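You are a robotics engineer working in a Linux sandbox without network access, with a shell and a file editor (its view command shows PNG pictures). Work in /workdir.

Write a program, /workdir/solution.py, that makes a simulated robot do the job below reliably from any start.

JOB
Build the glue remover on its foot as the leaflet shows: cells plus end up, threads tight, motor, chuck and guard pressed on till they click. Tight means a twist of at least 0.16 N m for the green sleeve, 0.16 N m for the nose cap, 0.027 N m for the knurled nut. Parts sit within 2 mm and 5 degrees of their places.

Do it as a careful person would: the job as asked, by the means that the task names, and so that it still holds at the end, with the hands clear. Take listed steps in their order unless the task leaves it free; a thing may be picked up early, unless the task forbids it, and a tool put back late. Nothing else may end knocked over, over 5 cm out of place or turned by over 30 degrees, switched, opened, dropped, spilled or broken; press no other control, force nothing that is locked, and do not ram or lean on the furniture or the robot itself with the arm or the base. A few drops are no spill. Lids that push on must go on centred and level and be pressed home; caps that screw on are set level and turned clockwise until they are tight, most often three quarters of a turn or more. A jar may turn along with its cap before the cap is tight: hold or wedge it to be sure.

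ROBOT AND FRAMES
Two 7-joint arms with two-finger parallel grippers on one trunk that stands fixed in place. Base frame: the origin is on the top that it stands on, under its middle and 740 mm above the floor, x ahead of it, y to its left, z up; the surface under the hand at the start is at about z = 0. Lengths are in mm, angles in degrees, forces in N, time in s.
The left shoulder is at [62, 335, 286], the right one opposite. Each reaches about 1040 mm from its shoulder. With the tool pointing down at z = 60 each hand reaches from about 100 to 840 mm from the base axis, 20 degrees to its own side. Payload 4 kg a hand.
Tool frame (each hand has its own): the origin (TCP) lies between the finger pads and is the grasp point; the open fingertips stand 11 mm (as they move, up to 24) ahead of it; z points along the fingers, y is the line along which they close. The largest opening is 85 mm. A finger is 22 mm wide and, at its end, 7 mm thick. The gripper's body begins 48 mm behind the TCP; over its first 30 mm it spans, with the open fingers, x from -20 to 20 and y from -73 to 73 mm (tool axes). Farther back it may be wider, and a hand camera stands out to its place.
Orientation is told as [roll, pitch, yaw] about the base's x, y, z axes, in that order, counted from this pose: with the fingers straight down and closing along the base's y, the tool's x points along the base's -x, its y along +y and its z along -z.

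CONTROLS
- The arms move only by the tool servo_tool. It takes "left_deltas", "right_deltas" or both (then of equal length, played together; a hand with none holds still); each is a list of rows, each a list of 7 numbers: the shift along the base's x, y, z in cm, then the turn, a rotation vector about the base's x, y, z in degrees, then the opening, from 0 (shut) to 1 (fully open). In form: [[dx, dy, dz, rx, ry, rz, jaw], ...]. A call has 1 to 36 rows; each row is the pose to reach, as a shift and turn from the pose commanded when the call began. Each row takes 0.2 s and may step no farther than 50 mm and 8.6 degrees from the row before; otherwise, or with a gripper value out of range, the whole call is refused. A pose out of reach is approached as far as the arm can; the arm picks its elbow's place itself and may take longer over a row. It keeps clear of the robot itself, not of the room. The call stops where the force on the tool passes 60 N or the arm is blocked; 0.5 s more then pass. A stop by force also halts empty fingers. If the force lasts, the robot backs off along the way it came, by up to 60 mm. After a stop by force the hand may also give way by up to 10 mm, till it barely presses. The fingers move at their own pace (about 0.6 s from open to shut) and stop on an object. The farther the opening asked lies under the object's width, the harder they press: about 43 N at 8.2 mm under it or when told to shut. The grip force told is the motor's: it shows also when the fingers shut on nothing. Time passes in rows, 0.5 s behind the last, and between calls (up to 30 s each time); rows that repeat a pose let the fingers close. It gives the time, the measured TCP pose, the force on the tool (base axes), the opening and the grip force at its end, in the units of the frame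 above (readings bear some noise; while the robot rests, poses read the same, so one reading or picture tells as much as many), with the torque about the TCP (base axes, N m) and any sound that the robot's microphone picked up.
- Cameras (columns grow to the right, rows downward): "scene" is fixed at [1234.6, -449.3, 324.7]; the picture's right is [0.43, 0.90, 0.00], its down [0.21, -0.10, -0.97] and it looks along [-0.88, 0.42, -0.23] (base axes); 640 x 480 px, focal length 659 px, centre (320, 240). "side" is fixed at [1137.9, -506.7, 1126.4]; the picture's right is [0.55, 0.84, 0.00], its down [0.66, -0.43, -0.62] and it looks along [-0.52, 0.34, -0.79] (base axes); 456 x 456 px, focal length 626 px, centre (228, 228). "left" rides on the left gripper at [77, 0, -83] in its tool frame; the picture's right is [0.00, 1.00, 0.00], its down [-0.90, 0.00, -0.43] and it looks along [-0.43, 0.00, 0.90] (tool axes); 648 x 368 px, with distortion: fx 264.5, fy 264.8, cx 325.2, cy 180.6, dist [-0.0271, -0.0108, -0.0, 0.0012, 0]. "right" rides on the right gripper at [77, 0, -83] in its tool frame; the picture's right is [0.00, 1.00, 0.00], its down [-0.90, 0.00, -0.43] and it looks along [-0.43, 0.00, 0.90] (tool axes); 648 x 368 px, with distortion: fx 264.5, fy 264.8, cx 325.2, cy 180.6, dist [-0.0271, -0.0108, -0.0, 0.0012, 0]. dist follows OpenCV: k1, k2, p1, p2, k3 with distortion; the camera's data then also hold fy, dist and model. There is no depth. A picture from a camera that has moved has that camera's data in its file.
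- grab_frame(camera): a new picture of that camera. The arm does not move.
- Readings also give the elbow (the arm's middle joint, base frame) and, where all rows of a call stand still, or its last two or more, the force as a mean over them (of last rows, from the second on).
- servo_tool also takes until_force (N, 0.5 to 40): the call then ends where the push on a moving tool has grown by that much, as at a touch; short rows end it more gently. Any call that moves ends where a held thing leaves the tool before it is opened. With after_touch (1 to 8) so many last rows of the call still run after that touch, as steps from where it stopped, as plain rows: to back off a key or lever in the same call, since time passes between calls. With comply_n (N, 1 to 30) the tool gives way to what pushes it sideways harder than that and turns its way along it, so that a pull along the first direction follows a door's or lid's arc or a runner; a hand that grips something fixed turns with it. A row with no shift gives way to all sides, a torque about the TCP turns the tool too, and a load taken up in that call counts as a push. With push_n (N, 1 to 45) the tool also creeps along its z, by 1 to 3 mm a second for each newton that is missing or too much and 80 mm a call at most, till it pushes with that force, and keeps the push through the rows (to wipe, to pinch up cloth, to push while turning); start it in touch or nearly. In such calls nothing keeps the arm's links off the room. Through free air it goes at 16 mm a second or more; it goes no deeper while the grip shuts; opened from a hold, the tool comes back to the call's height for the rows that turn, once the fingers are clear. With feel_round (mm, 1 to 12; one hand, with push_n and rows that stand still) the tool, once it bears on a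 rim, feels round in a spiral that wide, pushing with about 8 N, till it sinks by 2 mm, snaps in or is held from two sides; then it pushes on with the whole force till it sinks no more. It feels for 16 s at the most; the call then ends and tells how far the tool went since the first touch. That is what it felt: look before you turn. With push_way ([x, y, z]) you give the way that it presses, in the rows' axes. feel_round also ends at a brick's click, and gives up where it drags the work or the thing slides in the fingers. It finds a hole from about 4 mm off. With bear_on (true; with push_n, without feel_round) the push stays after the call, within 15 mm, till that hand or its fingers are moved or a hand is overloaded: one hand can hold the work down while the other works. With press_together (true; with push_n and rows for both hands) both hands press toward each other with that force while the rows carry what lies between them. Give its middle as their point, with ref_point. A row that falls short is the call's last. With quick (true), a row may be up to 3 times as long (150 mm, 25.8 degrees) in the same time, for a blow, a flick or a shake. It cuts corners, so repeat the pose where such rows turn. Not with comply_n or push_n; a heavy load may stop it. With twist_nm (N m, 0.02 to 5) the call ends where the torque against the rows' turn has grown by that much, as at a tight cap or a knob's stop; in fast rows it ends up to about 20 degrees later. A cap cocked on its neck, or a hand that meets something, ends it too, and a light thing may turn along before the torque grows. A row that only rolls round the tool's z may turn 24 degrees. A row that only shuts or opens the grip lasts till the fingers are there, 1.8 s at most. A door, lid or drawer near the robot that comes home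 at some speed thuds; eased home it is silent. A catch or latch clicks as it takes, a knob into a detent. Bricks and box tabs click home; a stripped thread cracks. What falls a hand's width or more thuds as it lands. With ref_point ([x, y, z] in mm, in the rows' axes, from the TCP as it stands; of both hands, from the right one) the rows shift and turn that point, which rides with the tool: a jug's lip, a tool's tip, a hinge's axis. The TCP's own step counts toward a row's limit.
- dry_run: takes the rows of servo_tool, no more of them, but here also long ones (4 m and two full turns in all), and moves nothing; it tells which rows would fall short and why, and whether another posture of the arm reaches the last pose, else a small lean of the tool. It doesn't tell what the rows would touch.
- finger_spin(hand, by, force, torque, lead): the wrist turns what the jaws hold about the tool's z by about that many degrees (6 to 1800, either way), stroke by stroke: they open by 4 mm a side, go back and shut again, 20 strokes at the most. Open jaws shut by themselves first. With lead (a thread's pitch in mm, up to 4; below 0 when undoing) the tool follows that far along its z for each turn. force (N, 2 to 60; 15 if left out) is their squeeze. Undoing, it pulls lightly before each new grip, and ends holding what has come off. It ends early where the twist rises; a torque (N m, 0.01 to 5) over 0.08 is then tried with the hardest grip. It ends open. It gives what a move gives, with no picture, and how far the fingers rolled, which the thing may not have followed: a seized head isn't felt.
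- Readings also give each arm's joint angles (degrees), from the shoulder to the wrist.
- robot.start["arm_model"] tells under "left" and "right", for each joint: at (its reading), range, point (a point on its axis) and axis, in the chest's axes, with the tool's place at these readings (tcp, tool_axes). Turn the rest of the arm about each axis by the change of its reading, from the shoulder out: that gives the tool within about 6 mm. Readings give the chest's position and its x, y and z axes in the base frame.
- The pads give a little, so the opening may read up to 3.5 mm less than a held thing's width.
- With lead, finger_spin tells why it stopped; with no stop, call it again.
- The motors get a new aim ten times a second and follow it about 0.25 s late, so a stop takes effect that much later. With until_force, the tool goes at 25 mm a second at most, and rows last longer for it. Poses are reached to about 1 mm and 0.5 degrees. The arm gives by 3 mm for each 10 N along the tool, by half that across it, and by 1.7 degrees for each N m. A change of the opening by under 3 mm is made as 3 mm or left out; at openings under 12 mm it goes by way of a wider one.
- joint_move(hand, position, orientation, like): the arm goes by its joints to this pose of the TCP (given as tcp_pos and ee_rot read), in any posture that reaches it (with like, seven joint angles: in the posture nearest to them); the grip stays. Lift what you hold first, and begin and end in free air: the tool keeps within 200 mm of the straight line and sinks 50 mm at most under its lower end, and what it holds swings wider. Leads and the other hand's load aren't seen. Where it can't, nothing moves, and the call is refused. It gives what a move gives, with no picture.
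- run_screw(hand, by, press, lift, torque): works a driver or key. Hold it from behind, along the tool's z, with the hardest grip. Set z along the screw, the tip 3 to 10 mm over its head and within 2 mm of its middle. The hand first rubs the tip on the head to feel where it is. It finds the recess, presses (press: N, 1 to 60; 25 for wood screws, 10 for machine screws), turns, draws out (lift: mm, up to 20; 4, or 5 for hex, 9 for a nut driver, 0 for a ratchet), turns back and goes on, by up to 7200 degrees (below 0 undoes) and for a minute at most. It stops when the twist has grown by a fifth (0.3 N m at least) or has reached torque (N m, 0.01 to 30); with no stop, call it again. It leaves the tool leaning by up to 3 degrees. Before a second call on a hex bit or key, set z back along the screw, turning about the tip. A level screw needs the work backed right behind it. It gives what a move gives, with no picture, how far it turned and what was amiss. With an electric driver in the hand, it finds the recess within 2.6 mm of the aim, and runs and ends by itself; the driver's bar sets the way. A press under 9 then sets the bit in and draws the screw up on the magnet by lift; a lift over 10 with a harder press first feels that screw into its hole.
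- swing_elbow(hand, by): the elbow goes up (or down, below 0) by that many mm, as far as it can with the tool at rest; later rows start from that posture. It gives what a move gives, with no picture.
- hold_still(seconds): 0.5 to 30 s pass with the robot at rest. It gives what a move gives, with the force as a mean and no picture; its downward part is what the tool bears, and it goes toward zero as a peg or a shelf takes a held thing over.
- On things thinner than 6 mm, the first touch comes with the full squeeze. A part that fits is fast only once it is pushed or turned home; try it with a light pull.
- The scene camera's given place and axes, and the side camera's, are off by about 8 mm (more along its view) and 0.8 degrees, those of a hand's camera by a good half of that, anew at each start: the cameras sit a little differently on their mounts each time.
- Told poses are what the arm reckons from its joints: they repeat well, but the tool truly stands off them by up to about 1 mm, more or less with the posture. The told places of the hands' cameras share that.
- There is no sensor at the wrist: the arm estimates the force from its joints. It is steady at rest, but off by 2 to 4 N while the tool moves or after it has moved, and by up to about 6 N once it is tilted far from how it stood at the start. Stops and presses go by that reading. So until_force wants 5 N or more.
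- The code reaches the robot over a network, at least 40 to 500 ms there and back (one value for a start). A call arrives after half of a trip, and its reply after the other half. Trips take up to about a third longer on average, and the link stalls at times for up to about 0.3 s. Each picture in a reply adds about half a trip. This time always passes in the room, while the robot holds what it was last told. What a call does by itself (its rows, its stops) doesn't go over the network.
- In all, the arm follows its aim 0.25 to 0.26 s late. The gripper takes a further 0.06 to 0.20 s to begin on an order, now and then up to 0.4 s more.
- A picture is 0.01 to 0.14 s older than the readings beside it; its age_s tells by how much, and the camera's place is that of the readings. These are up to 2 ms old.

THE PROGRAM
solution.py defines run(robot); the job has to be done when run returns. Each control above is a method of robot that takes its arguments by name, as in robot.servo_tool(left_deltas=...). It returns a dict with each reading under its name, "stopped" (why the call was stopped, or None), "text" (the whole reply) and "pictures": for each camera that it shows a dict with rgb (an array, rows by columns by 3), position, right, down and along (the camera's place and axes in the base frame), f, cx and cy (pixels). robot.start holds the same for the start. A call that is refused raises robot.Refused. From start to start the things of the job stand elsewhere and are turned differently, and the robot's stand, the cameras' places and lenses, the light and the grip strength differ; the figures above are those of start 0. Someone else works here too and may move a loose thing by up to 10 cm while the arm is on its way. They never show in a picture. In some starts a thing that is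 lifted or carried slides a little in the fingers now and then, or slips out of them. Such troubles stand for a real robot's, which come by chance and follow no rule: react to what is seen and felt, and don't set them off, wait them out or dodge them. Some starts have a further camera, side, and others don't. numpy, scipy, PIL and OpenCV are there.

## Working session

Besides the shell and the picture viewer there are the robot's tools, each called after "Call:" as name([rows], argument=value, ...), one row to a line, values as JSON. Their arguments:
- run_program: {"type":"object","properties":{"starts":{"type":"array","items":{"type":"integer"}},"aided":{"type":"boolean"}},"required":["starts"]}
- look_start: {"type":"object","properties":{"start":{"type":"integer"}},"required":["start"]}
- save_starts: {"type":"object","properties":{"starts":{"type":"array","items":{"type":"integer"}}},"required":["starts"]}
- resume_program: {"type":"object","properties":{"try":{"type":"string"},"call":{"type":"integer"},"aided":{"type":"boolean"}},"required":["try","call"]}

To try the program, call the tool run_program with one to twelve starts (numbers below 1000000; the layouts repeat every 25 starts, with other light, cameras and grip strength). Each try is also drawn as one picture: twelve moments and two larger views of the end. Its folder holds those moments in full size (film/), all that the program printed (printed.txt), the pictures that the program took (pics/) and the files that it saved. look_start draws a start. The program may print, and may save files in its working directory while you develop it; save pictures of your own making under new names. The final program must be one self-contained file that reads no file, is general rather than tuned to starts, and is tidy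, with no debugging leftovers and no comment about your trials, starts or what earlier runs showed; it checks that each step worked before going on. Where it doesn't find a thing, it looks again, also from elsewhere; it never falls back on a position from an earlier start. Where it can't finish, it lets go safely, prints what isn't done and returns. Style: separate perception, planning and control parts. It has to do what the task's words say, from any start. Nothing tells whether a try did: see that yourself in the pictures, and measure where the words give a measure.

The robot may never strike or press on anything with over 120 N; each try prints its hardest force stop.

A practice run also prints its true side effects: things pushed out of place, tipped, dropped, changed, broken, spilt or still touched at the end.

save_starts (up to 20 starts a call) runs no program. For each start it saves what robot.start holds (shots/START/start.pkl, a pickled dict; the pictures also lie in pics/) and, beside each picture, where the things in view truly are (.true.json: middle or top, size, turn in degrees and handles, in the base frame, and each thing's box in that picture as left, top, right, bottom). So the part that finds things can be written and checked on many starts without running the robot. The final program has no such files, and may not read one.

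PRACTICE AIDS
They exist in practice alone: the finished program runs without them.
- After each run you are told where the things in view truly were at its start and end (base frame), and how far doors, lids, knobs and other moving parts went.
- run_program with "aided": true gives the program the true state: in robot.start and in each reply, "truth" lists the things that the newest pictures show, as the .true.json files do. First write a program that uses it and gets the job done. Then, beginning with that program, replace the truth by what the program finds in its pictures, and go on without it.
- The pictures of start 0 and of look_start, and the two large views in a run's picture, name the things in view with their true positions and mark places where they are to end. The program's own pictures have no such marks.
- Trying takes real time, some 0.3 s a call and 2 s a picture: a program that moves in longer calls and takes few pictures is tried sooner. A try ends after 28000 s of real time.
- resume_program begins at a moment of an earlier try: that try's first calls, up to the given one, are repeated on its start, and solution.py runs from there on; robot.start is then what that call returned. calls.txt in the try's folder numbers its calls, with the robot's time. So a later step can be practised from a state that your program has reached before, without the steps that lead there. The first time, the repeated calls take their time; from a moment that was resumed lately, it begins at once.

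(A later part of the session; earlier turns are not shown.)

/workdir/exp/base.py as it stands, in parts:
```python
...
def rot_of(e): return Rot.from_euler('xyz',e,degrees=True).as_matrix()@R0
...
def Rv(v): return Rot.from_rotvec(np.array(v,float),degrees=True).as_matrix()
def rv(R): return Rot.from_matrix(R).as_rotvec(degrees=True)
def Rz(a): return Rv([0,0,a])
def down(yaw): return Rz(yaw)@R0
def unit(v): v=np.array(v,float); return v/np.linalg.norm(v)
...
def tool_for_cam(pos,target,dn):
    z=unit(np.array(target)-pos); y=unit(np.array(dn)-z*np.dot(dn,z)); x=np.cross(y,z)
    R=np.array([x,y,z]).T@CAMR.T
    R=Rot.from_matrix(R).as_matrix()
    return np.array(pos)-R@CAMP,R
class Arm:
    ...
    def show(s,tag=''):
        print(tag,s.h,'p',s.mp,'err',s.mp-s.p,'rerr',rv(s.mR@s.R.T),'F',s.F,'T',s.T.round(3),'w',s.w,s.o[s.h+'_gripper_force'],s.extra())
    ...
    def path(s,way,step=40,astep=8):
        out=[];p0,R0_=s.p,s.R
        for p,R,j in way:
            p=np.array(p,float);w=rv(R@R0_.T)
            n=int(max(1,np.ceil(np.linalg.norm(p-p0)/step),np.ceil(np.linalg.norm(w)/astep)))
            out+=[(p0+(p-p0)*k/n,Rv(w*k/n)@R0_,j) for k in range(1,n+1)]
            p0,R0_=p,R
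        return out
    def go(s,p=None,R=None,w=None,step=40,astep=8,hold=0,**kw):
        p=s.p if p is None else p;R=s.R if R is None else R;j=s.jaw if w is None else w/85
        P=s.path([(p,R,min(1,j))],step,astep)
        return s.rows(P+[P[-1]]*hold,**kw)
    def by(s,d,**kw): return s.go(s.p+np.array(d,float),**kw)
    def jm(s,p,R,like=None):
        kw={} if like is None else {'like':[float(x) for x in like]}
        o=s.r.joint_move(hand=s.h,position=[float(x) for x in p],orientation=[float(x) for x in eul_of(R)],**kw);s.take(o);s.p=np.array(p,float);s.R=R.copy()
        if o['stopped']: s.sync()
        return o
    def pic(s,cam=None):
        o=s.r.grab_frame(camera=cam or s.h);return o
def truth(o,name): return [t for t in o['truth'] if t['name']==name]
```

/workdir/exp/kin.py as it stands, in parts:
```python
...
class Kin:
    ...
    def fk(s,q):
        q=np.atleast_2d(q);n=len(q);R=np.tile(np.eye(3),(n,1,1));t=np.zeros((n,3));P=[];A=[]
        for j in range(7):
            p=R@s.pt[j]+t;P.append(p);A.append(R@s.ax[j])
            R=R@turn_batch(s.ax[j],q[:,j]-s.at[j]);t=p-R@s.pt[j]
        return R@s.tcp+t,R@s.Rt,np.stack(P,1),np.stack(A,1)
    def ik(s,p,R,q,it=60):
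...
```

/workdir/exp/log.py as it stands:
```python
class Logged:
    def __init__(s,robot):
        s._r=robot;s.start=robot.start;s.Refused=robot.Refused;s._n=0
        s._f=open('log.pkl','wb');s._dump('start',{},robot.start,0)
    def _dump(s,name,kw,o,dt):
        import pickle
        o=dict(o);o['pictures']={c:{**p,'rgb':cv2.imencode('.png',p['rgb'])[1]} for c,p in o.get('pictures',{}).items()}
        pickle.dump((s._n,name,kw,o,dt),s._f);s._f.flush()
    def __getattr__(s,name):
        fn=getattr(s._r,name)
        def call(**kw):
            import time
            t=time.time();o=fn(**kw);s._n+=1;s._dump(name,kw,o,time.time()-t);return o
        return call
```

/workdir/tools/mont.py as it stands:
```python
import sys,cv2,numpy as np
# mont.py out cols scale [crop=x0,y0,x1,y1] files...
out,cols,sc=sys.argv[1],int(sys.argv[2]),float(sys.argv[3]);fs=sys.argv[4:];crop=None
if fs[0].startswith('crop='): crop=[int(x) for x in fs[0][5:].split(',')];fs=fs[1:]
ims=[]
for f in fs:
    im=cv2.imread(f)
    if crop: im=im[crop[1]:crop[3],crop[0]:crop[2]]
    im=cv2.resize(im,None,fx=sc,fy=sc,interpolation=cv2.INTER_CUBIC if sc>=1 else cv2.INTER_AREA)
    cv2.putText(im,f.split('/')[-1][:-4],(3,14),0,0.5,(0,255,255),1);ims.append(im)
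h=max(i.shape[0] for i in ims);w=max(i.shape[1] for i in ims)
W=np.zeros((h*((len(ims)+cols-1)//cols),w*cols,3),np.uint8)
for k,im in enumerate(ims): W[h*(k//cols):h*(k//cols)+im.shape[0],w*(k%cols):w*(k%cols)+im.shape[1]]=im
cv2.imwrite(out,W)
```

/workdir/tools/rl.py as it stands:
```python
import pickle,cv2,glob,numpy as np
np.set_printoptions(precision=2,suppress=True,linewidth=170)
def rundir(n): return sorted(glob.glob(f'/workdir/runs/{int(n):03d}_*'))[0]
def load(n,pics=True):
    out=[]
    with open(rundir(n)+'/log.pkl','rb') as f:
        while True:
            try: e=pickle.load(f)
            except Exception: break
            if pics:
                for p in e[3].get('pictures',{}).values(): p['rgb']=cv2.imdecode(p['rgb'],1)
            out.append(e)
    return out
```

```bash
cd /workdir; head -12 runs/005_start0/printed.txt | cut -c1-150; cat > /tmp/a.py <<'E'
import sys;sys.path.insert(0,'/workdir/tools')
from rl import *
exec(open('exp/base.py').read()+open('exp/kin.py').read())
L=load(5);K=Kin(L[0][3],'right')
for n,name,kw,o,dt in L:
    if 'right_tcp_pos' in o and n%3==0:
        t,R,P,A=K.fk(o['right_joint angles']);print(n,name,round(dt,1),o['clock'],np.array(o['right_joint angles']),t[0]-o['right_tcp_pos'],rv(R[0]@rot_of(o['right_ee_rot']).T),[t['centre'] for t in truth(o,'rod guard')])
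print(sum(e[4] for e in L))
E
python3 /tmp/a.py; python3 tools/mont.py v/a.png 4 0.75 $(ls runs/005_start0/pics/*right.png | tail -n +2|head -20); python3 tools/mont.py v/b.png 3 2 crop=130,0,450,340 $(ls runs/005_start0/pics/*scene.png | tail -n +2)
```

```text
[[ 19.51  26.57 -31.34  87.09  14.3   70.37  37.  ]] [0.]
jm right p [410.2 -33.2 249.9] err [ 0.2 -0.2 -0.1] rerr [0.  0.  0.2] F [-0.2 -1.1 -1. ] T [ 0.29 -0.27  0.04] w 85.0 0.1 clock: 8.6
[ 19.2  26.7 -31.8  87.1  14.5  70.4  37.1]
settle right p [410.2 -32.7 120.9] err [0.2 0.3 0.9] rerr [-0.1 -0.1  0. ] F [-0.1  0.4  1.5] T [ 0.09  0.11 -0.17] w 85.0 0.3 clock: 46.5 | right joi
still right p [410.1 -32.6 120.4] err [0.1 0.4 0.4] rerr [-0.2 -0.1  0. ] F [ 0.  -0.4  0.9] T [ 0.21  0.09 -0.14] w 85.0 0.1 clock: 47.4 | right join
still right p [410.1 -32.6 120.4] err [0.1 0.4 0.4] rerr [-0.2 -0.1  0. ] F [ 0.  -0.4  1. ] T [ 0.22  0.11 -0.15] w 85.0 0.1 clock: 48.2 | right join
[0.3, 0, 0] right p [410.1 -32.6 120.4] err [-0.2  0.4  0.4] rerr [-0.2 -0.1  0. ] F [ 0.1 -0.5  0.9] T [ 0.24  0.1  -0.16] w 85.0 0.1 clock: 49.1 | r
[0.3, 0, 0] right p [411.  -33.3 120.2] err [ 0.4 -0.3  0.2] rerr [-0.2 -0.1  0. ] F [-0.3 -1.2  0.7] T [ 0.28  0.07 -0.1 ] w 85.0 0.2 clock: 49.9 | r
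[0.3, 0, 0] right p [410.9 -33.2 120.1] err [-0.  -0.2  0.1] rerr [-0.2 -0.1  0. ] F [-0.2 -1.   0.7] T [ 0.26  0.07 -0.1 ] w 85.0 0.0 clock: 50.8 | r
[-0.3, 0, 0] right p [410.9 -33.2 120.2] err [ 0.3 -0.2  0.2] rerr [-0.2 -0.1  0. ] F [-0.2 -1.   0.7] T [ 0.25  0.07 -0.1 ] w 85.0 0.1 clock: 51.6 | 
[-0.3, 0, 0] right p [409.9 -32.6 120.1] err [-0.4  0.4  0.1] rerr [-0.2 -0.1  0. ] F [ 0.6 -0.2 -0.2] T [ 0.19  0.11 -0.1 ] w 85.0 0.0 clock: 52.5 | 
[0, 0.3, 0] right p [410.  -32.6 120.2] err [-0.3  0.1  0.2] rerr [-0.2 -0.1  0. ] F [ 0.7 -0.2 -0.3] T [ 0.2   0.12 -0.1 ] w 85.0 0.0 clock: 53.3 | r
0 start 0 0.0 [-37.6  18.6 -73.9  89.7  17.9  85.1 143.1] [0.13 0.45 0.15] [0.07 0.01 0.03] [[446.0, 48.0, 10.0]]
3 servo_tool 1.4 10.4 [ 23.9  40.5 -24.9 101.8  23.5  42.9  29.3] [-0.51  0.4  -0.17] [-0.01  0.08  0.04] [[500.0, 55.0, 10.0]]
6 servo_tool 1.0 13.8 [ 66.7  42.8  41.4 103.4 -37.1  48.2  -7. ] [ 0.13  0.63 -0.1 ] [-0.04 -0.05  0.01] [[510.0, 56.0, 10.0]]
12 servo_tool 0.9 20.0 [  8.3  50.6 -53.2 101.1  49.5  54.8  52.4] [0.56 0.55 0.21] [-0.03 -0.09  0.05] [[510.0, 56.0, 10.0]]
18 servo_tool 1.1 26.1 [ 42.6  37.4   3.6 102.2  -3.3  40.5  52.5] [0.01 0.88 0.48] [ 0.07 -0.03  0.05] [[510.0, 56.0, 10.0]]
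21 servo_tool 0.6 28.8 [ 49.3  37.4   2.9 102.5  -2.5  40.3  45. ] [0.31 0.35 0.09] [ 0.01 -0.02  0.01] [[510.0, 56.0, 10.0]]
27 servo_tool 0.8 34.1 [ -3.3  41.9 -36.2 118.8 -18.7  13.5  85.3] [-0.56  0.57  0.06] [-0.    0.05  0.16] [[510.0, 56.0, 10.0]]
33 servo_tool 1.0 41.4 [ 75.4  35.7  30.7 121.6  11.1  10.9  27.1] [0.1  0.05 0.02] [-0.   -0.01 -0.  ] [[510.0, 56.0, 10.0]]
39 servo_tool 0.4 48.2 [ 15.9  38.7 -38.3  98.6  29.2  53.1  23.9] [-0.38  0.36  0.06] [0.05 0.01 0.05] [[510.0, 56.0, 10.0]]
42 servo_tool 0.5 50.8 [ 15.8  38.8 -38.3  98.5  29.2  53.2  24. ] [-0.46  0.3   0.02] [0.   0.09 0.01] [[510.0, 56.0, 10.0]]
45 servo_tool 0.4 53.3 [ 15.9  38.7 -38.3  98.6  29.2  53.1  23.9] [-0.28  0.36  0.26] [0.05 0.01 0.05] [[510.0, 56.0, 10.0]]
48 servo_tool 0.5 55.9 [ 16.3  39.7 -37.6  99.2  30.   51.7  23.3] [ 0.02 -0.57 -0.17] [-0.03 -0.02  0.03] [[510.0, 56.0, 10.0]]
51 servo_tool 0.6 59.0 [ 16.4  39.8 -37.5  99.4  30.1  51.3  23.2] [-0.4   0.56  0.13] [0.09 0.06 0.09] [[510.0, 56.0, 10.0]]
57 servo_tool 0.7 63.8 [ 16.4  39.8 -37.5  99.4  30.1  51.3  23.2] [-0.4   0.56  0.13] [0.09 0.06 0.09] [[510.0, 56.0, 10.0]]
63 servo_tool 1.1 71.4 [  0.7  75.7 -69.5  19.5  66.1  96.8 175. ] [ 0.21  0.65 -0.06] [ 0.11 -0.05 -0.02] [[510.0, 56.0, 10.0]]
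48.03139662742615
```

View /workdir/v/a.png

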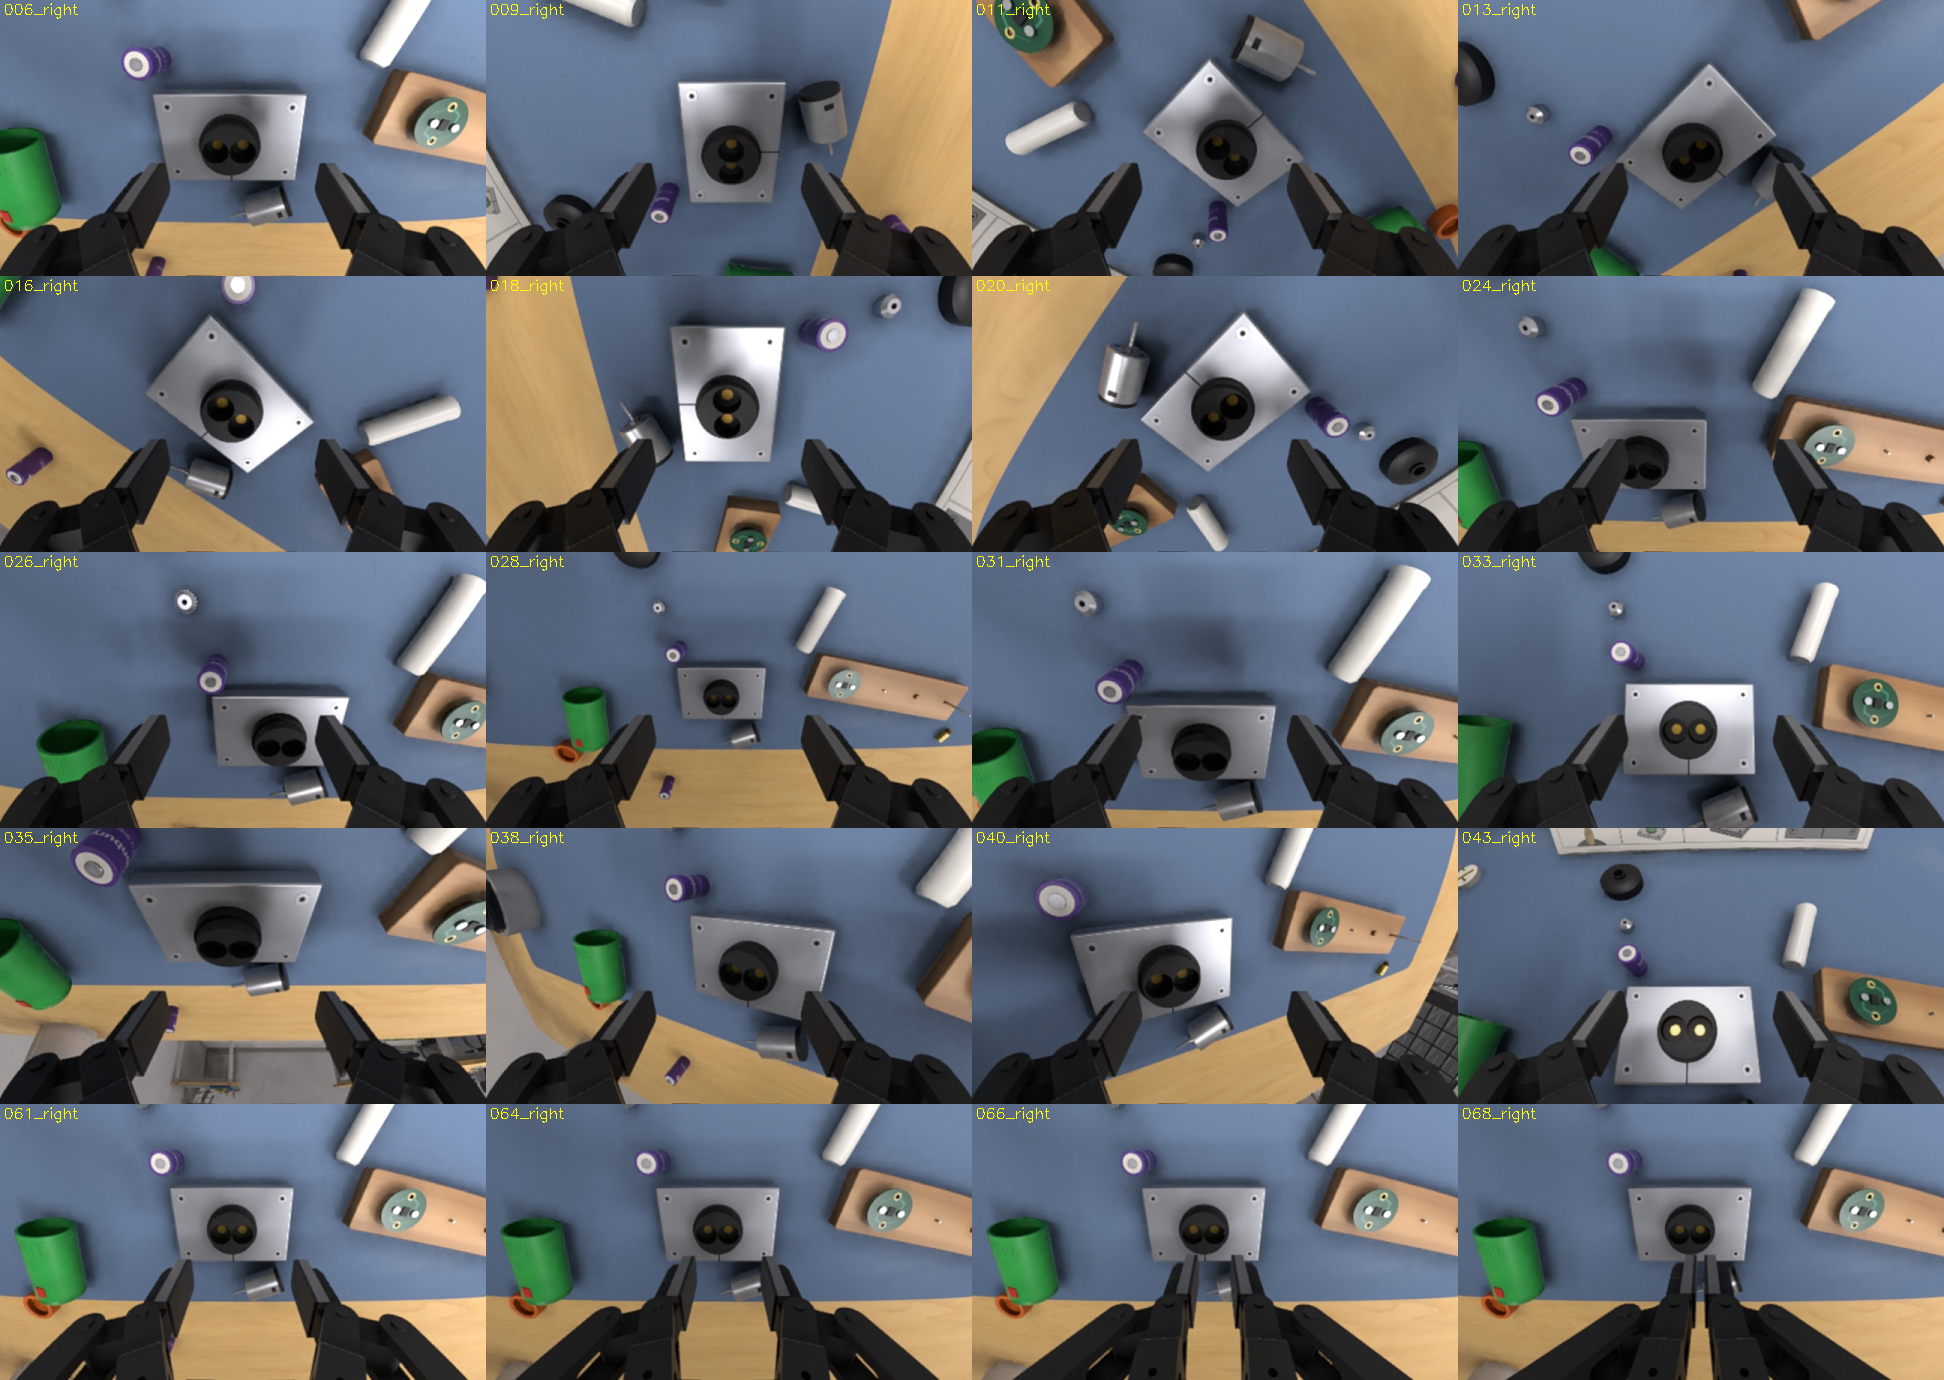

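View /workdir/v/b.png

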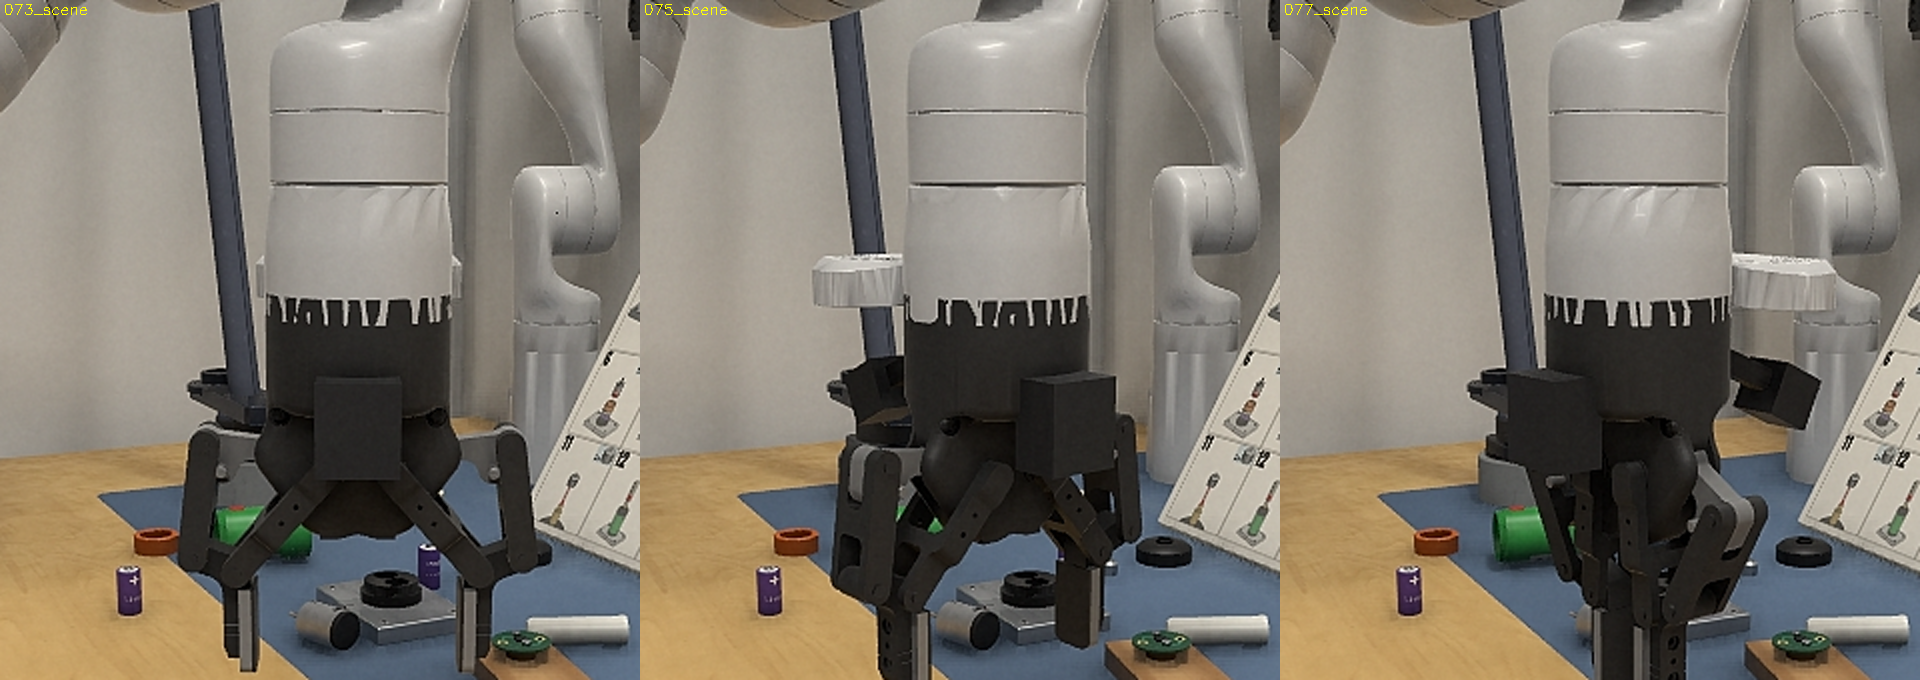

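```bash
cd /workdir
cat > exp/e4.py <<'E'
def run(robot):
    robot=Logged(robot)
    L=Arm(robot,'left');A=Arm(robot,'right');K=Kin(robot.start,'right');KL=Kin(robot.start,'left')
    L.go([250,330,450])
    c=np.array([410,-33,0.])
    q,e=K.ik(c+[0,0,150],down(-90),[20,30,-20,100,0,50,0])
    A.jm(c+[0,0,150],down(-90),q[0])
    E=[]
    for k in range(36):
        A.by([.15 if k<18 else -.15,0,0]);E.append(A.mp-c-[0,0,150])
    print(np.array(E).T)
    for mode in(0,1):
        E=[]
        for k in range(10):
            t=c+[.15*(k//2),0,150];A.go(t+np.array([8,6,10])*(1 if k%2 else -1));A.go(t,step=40 if mode==0 else 1.5,hold=2);E.append(A.mp-t)
        print(np.array(E).T)
    E=[]
    for k in range(20):
        A.by([0,0,-.5]);E.append(A.mp-A.p)
    print(np.array(E).T)
    # mast
    for pos,tg in(([420,-200,400],[0,0,250]),([420,-100,600],[0,0,650])):
        p,R=tool_for_cam(np.array(pos,float),tg,[0,-1,0])
        rng=np.random.default_rng(0);q,e=K.ik(p,R,A.q+rng.normal(0,40,(40,7)));ok=np.where(e<1)[0]
        if len(ok)==0: print('no ik');continue
        q=q[ok[np.argmin(np.abs(q[ok]-A.q).max(1))]];q0=A.q
        try:
            for s in(.33,.66,1):
                qq=q0+(q-q0)*s;t,Q,_,_=K.fk(qq);A.jm(t[0],Q[0],qq)
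            print(A.q);A.pic()
        except robot.Refused as e: print('refused',e)
    p,R=tool_for_cam(np.array([250.,560,500]),[0,0,300],[-1,0,0])
    L.go(p,R);L.show();L.pic()
E
cat exp/base.py exp/log.py exp/kin.py exp/e4.py > solution.py
```

```text
(no output)
```

Call:
run_program(starts=[0])

```text
start 0: the program ran to its end; ended at 129 s after 108 calls; force stops 0; side effects: none; picture: runs/006_start0/film.png
truly, at the start (base frame, mm): purple cell middle [349.0, 24.0, 18.0], turned -151.0 degrees; purple cell middle [306.0, -209.0, 18.0], turned 15.0 degrees; contact bridge middle [88.0, 158.0, 8.0], turned 36.0 degrees; round board middle [549.0, -14.0, 27.0], turned -11.0 degrees; motor cup middle [152.0, -142.0, 8.0], turned -91.0 degrees; steel rod middle [706.0, -43.0, 28.0], turned -11.0 degrees; silver motor middle [424.0, -105.0, 14.0], turned -158.0 degrees; green sleeve middle [218.0, -68.0, 23.0], turned -100.0 degrees; nose cap middle [317.0, 134.0, 10.0], turned -33.0 degrees; brass chuck middle [749.0, -109.0, 6.0], turned 58.0 degrees; knurled nut middle [332.0, 71.0, 6.0], turned 109.0 degrees; rod guard middle [446.0, 48.0, 10.0], turned -21.0 degrees; leaflet middle [426.0, 291.0, 133.0], turned 2.0 degrees; parts block middle [623.0, -28.0, 13.0], turned -11.0 degrees
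truly, at the end (base frame, mm): purple cell middle [349.0, 24.0, 18.0], turned -151.0 degrees; purple cell middle [306.0, -209.0, 18.0], turned 15.0 degrees; contact bridge middle [88.0, 158.0, 8.0], turned 36.0 degrees; round board middle [549.0, -14.0, 27.0], turned -11.0 degrees; motor cup middle [152.0, -142.0, 8.0], turned -91.0 degrees; steel rod middle [706.0, -43.0, 28.0], turned -11.0 degrees; silver motor middle [424.0, -105.0, 14.0], turned -158.0 degrees; green sleeve middle [218.0, -68.0, 23.0], turned -100.0 degrees; nose cap middle [317.0, 134.0, 10.0], turned -33.0 degrees; brass chuck middle [749.0, -109.0, 6.0], turned 58.0 degrees; knurled nut middle [332.0, 71.0, 6.0], turned 109.0 degrees; rod guard middle [446.0, 48.0, 10.0], turned -21.0 degrees; leaflet middle [426.0, 291.0, 133.0], turned 2.0 degrees
[[-0.3 -0.3 -0.3 -0.3  0.9  0.8  0.8  0.8  0.8  0.8  0.8  0.8  1.1  1.2  1.2  1.2  1.2  2.1  2.1  2.1  1.1  1.2  1.2  1.2  1.2  1.2  1.2  1.2  1.2  1.2  1.2
   0.2  0.3  0.3  0.3  0.3]
 [-0.1 -0.1 -0.1 -0.1 -0.6 -0.6 -0.6 -0.6 -0.6 -0.6 -0.6 -0.6  0.  -0.1 -0.1 -0.1 -0.1 -0.2 -0.3 -0.3  0.2  0.1  0.1  0.1  0.1  0.1  0.1  0.1  0.1  0.1  0.1
   0.5  0.4  0.4  0.4  0.4]
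 [ 0.2  0.2  0.2  0.2  0.  -0.1  0.   0.   0.   0.   0.   0.   0.   0.3  0.2  0.2  0.2  0.3  0.   0.1  0.   0.1  0.1  0.1  0.1  0.1  0.1  0.1  0.1  0.1  0.1
   0.1  0.2  0.1  0.2  0.1]]
[[ 0.    0.3  -0.35 -0.75  0.   -0.1  -0.45 -0.25 -0.3  -0.2 ]
 [ 0.2  -0.2  -0.4  -0.3   0.4  -0.4  -0.2  -0.4  -0.4  -0.1 ]
 [ 0.3   0.4  -0.1  -0.1   0.2  -0.4   0.2   0.1  -0.2   0.3 ]]
[[-0.2   0.   -0.35  0.05 -0.1   0.6  -0.15 -0.25  0.2   0.2 ]
 [ 0.2  -0.6  -0.1  -0.1  -0.2   0.   -0.2   0.2   0.   -0.5 ]
 [ 0.2   0.   -0.5   0.4  -0.3   0.6  -0.4   0.4   0.    0.5 ]]
[[ 0.3  0.3  0.1  0.1  0.2  0.2  0.4  0.4  0.2  0.2  0.2  0.2  0.2  0.3  0.3  0.4  0.2  0.3  0.2  0.3]
 [-0.5 -0.5 -0.4 -0.4 -0.4 -0.4 -0.4 -0.4 -0.3 -0.3 -0.5 -0.5 -0.3 -0.3 -0.5 -0.5 -0.4 -0.4 -0.4 -0.4]
 [-0.1  0.5  0.   0.6  0.1  0.7 -0.2  0.4 -0.1  0.5 -0.4  0.3  0.   0.7 -0.3  0.4 -0.1  0.6 -0.1  0.6]]
[-30.2  35.2 -27.7 100.2 -38.1 104.7  63.6]
[-24.8  33.9 -49.3  77.7 -65.2 117.3   4.5]
 left p [248.7 334.7 449.6] err [0. 0. 0.] rerr [0. 0. 0.] F [-0.1 -1.3 -0.1] T [ 0.15  0.02 -0.01] w 85.0 0.1 clock: 128.8 | left joints allow a turn about the tool's z of: [50.0, -360.0] | the left upper arm leant on something, up to 74 N | hardest press of base, trunk or arm so far: 71 N | stops so far: 1 | stopped in row 2 (left hand): the arm was blocked (upper arm on something outside); the commanded pose is now the measured one
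```

```bash
cd /workdir; python3 tools/mont.py v/a.png 3 0.95 $(ls runs/006_start0/pics/*.png | tail -n +5) shots/3/pics/000_side.png shots/7/pics/000_side.png shots/18/pics/000_side.png
```

```text
(no output)
```

View /workdir/v/a.png

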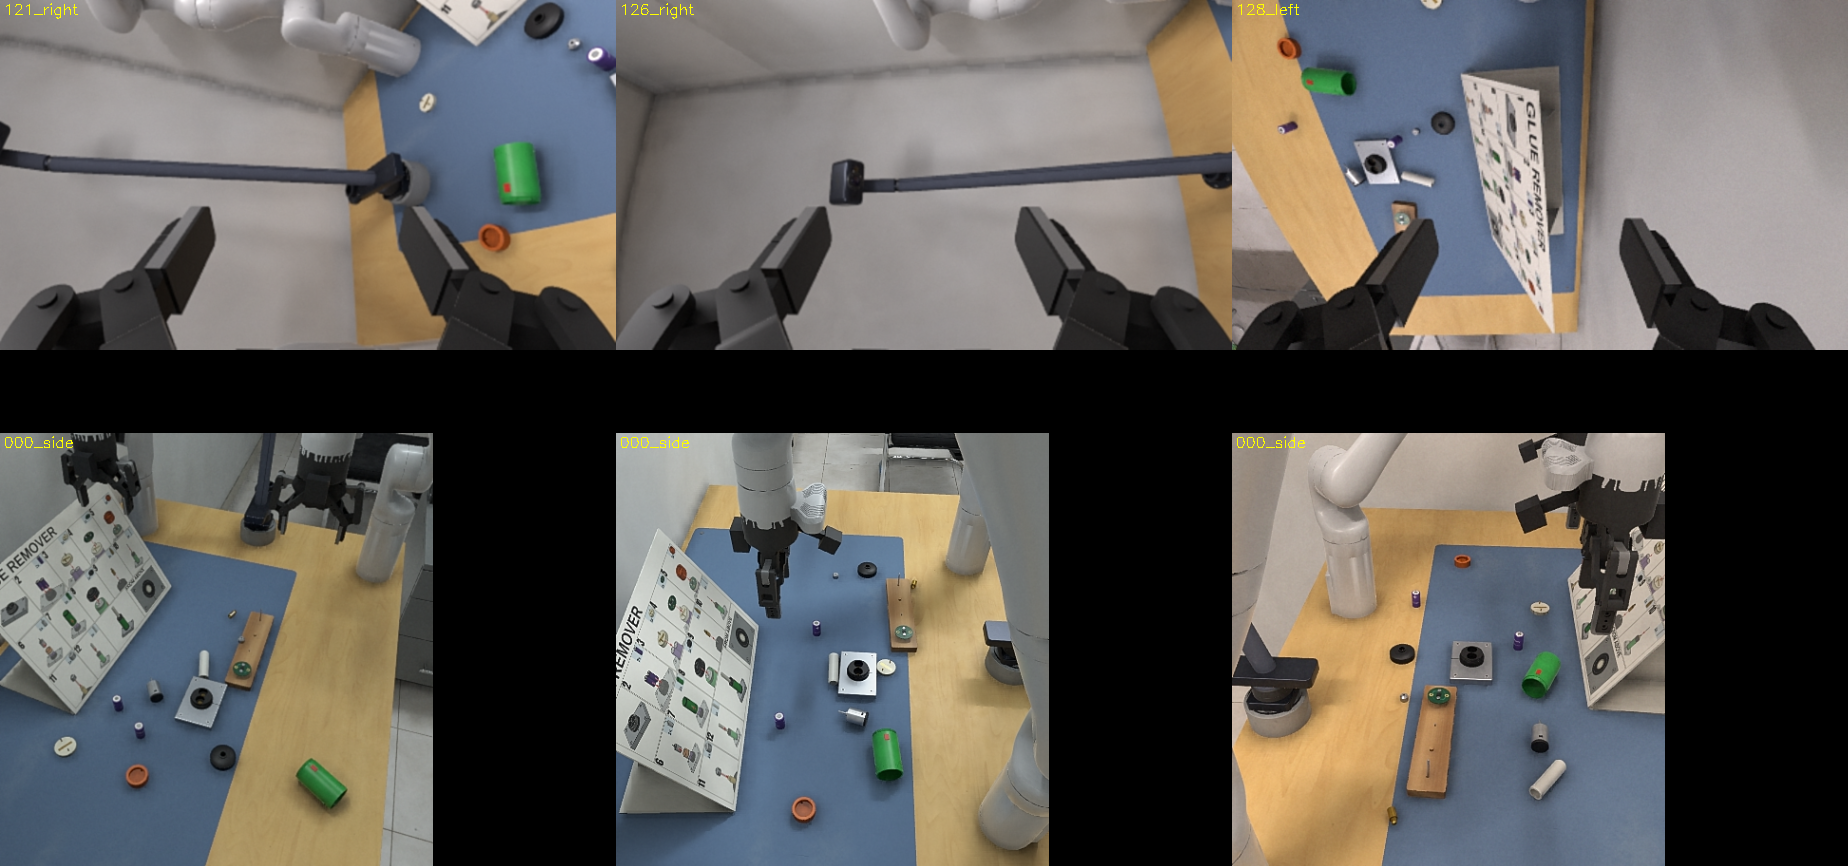

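```bash
cd /workdir
cat > /tmp/ba.py <<'E'
import sys;sys.path.insert(0,'/workdir/tools')
from rl import *
exec(open('exp/base.py').read())
from scipy.optimize import least_squares
L=load(5);pics=[e[3]['pictures']['right'] for e in L[1:] if 'right' in e[3]['pictures']][:17]
def cam(p,c):
    R=np.array([p['right'],p['down'],p['along']]).T;R=Rot.from_matrix(R).as_matrix()
    return p['position']+R@c[:3],R@Rv(c[3:6])
def proj(p,c,X):
    t,R=cam(p,c);Y=(X-t)@R;K=np.array([[p['f'],0,p['cx']],[0,p['fy'],p['cy']],[0,0,1]])
    if len(c)>6: K[0,0]+=c[6];K[1,1]+=c[6];K[0,2]+=c[7];K[1,2]+=c[8]
    return cv2.projectPoints(Y,np.zeros(3),np.zeros(3),K,p['dist'])[0][:,0]
def spots(im):
    g=np.log(im.astype(np.float32).mean(2)+10);d=cv2.GaussianBlur(g,(0,0),3.5)-cv2.GaussianBlur(g,(0,0),1.3)
    bh=cv2.morphologyEx(g,cv2.MORPH_BLACKHAT,cv2.getStructuringElement(cv2.MORPH_ELLIPSE,(11,11)))
    ys,xs=np.where((d==cv2.dilate(d,np.ones((9,9))))&(d>.1)&(bh>.3));out=[]
    G=im.astype(np.float32).mean(2)
    for x,y in zip(xs,ys):
        if not(8<x<640 and 8<y<360):continue
        ring=[G[int(round(y+4.5*np.sin(a))),int(round(x+4.5*np.cos(a)))] for a in np.arange(12)/12*6.283]
        if min(ring)<G[y,x]*1.4:continue
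        w=np.clip(min(ring)*.95-G[y-4:y+5,x-4:x+5],0,None);yy,xx=np.mgrid[-4:5,-4:5];w*=(xx**2+yy**2<21)
        out.append([x+(w*xx).sum()/w.sum(),y+(w*yy).sum()/w.sum()])
    return np.array(out)
S=[spots(p['rgb']) for p in pics]
def pts(f):
    return np.array([[a*f[4],b*f[5],0] for a in(1,-1) for b in(1,-1)])@Rz(f[3]).T+f[:3]
x=np.array([0,0,0,0,0,0,400,-33,14,0,50,32.])
for thr in(22,8,2):
    obs=[]
    for i,p in enumerate(pics):
        uv=proj(p,x[:6],pts(x[6:]))
        for j in range(4):
            d=np.linalg.norm(S[i]-uv[j],axis=1)
            if d.min()<thr: obs.append((i,j,S[i][d.argmin()]))
    def res(x):
        c=np.r_[x[:6],x[12:]];U=[proj(p,c,pts(x[6:12])) for p in pics];return np.concatenate([U[i][j]-o for i,j,o in obs])
    r=least_squares(res,x,loss='soft_l1');x=r.x;print(len(obs),x,np.std(r.fun))
r2=least_squares(res,np.r_[x,0,0,0],loss='soft_l1');print(r2.x,np.std(r2.fun))
for i,p in enumerate(pics):
    o=[(j,u) for k,j,u in obs if k==i]
    if len(o)<3: continue
    f=lambda d:np.concatenate([proj(p,x[:6],pts(x[6:])+d)[j]-u for j,u in o])
    r=least_squares(f,np.zeros(3));print(i,len(o),r.x,np.std(r.fun).round(2))
E
python3 /tmp/ba.py
```

```text
63 [  0.36   5.94   5.    -0.19   0.2   -0.18 399.4  -35.2   14.68   0.14  44.88  27.99] 3.311761190539921
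60 [  0.52   5.79   4.9   -0.21   0.13  -0.13 399.39 -35.17  14.48   0.11  44.97  28.  ] 0.2894017253220316
60 [  0.52   5.79   4.9   -0.21   0.13  -0.13 399.39 -35.17  14.48   0.11  44.97  28.  ] 0.2894017258853901
[  0.48   5.76   5.15  -0.06   0.06  -0.12 399.38 -35.17  14.5    0.11  44.97  28.    -0.48  -0.4   -0.81] 0.2871539266219861
0 4 [-0.06 -0.08  0.  ] 0.07
1 4 [ 0.32 -0.16 -0.04] 0.1
2 4 [-0.18 -0.27 -0.13] 0.05
3 4 [-0.03 -0.03 -0.1 ] 0.05
4 4 [0.13 0.05 0.13] 0.1
5 4 [0.24 0.05 0.11] 0.11
6 4 [0.08 0.09 0.3 ] 0.1
7 3 [ 0.08 -0.15 -0.12] 0.06
8 3 [-0.05  0.15  0.34] 0.05
9 4 [ 0.12 -0.08 -0.26] 0.06
11 4 [-0.21  0.04  0.2 ] 0.06
12 4 [-0.03 -0.13 -0.29] 0.11
13 3 [-0.02  0.25  0.21] 0.05
14 3 [-0.41 -0.11 -0.23] 0.1
15 4 [-0.04  0.16  0.27] 0.09
16 4 [-0.19 -0.05 -0.11] 0.1/tmp/ba.py:23: RuntimeWarning: invalid value encountered in scalar divide
  out.append([x+(w*xx).sum()/w.sum(),y+(w*yy).sum()/w.sum()])
```

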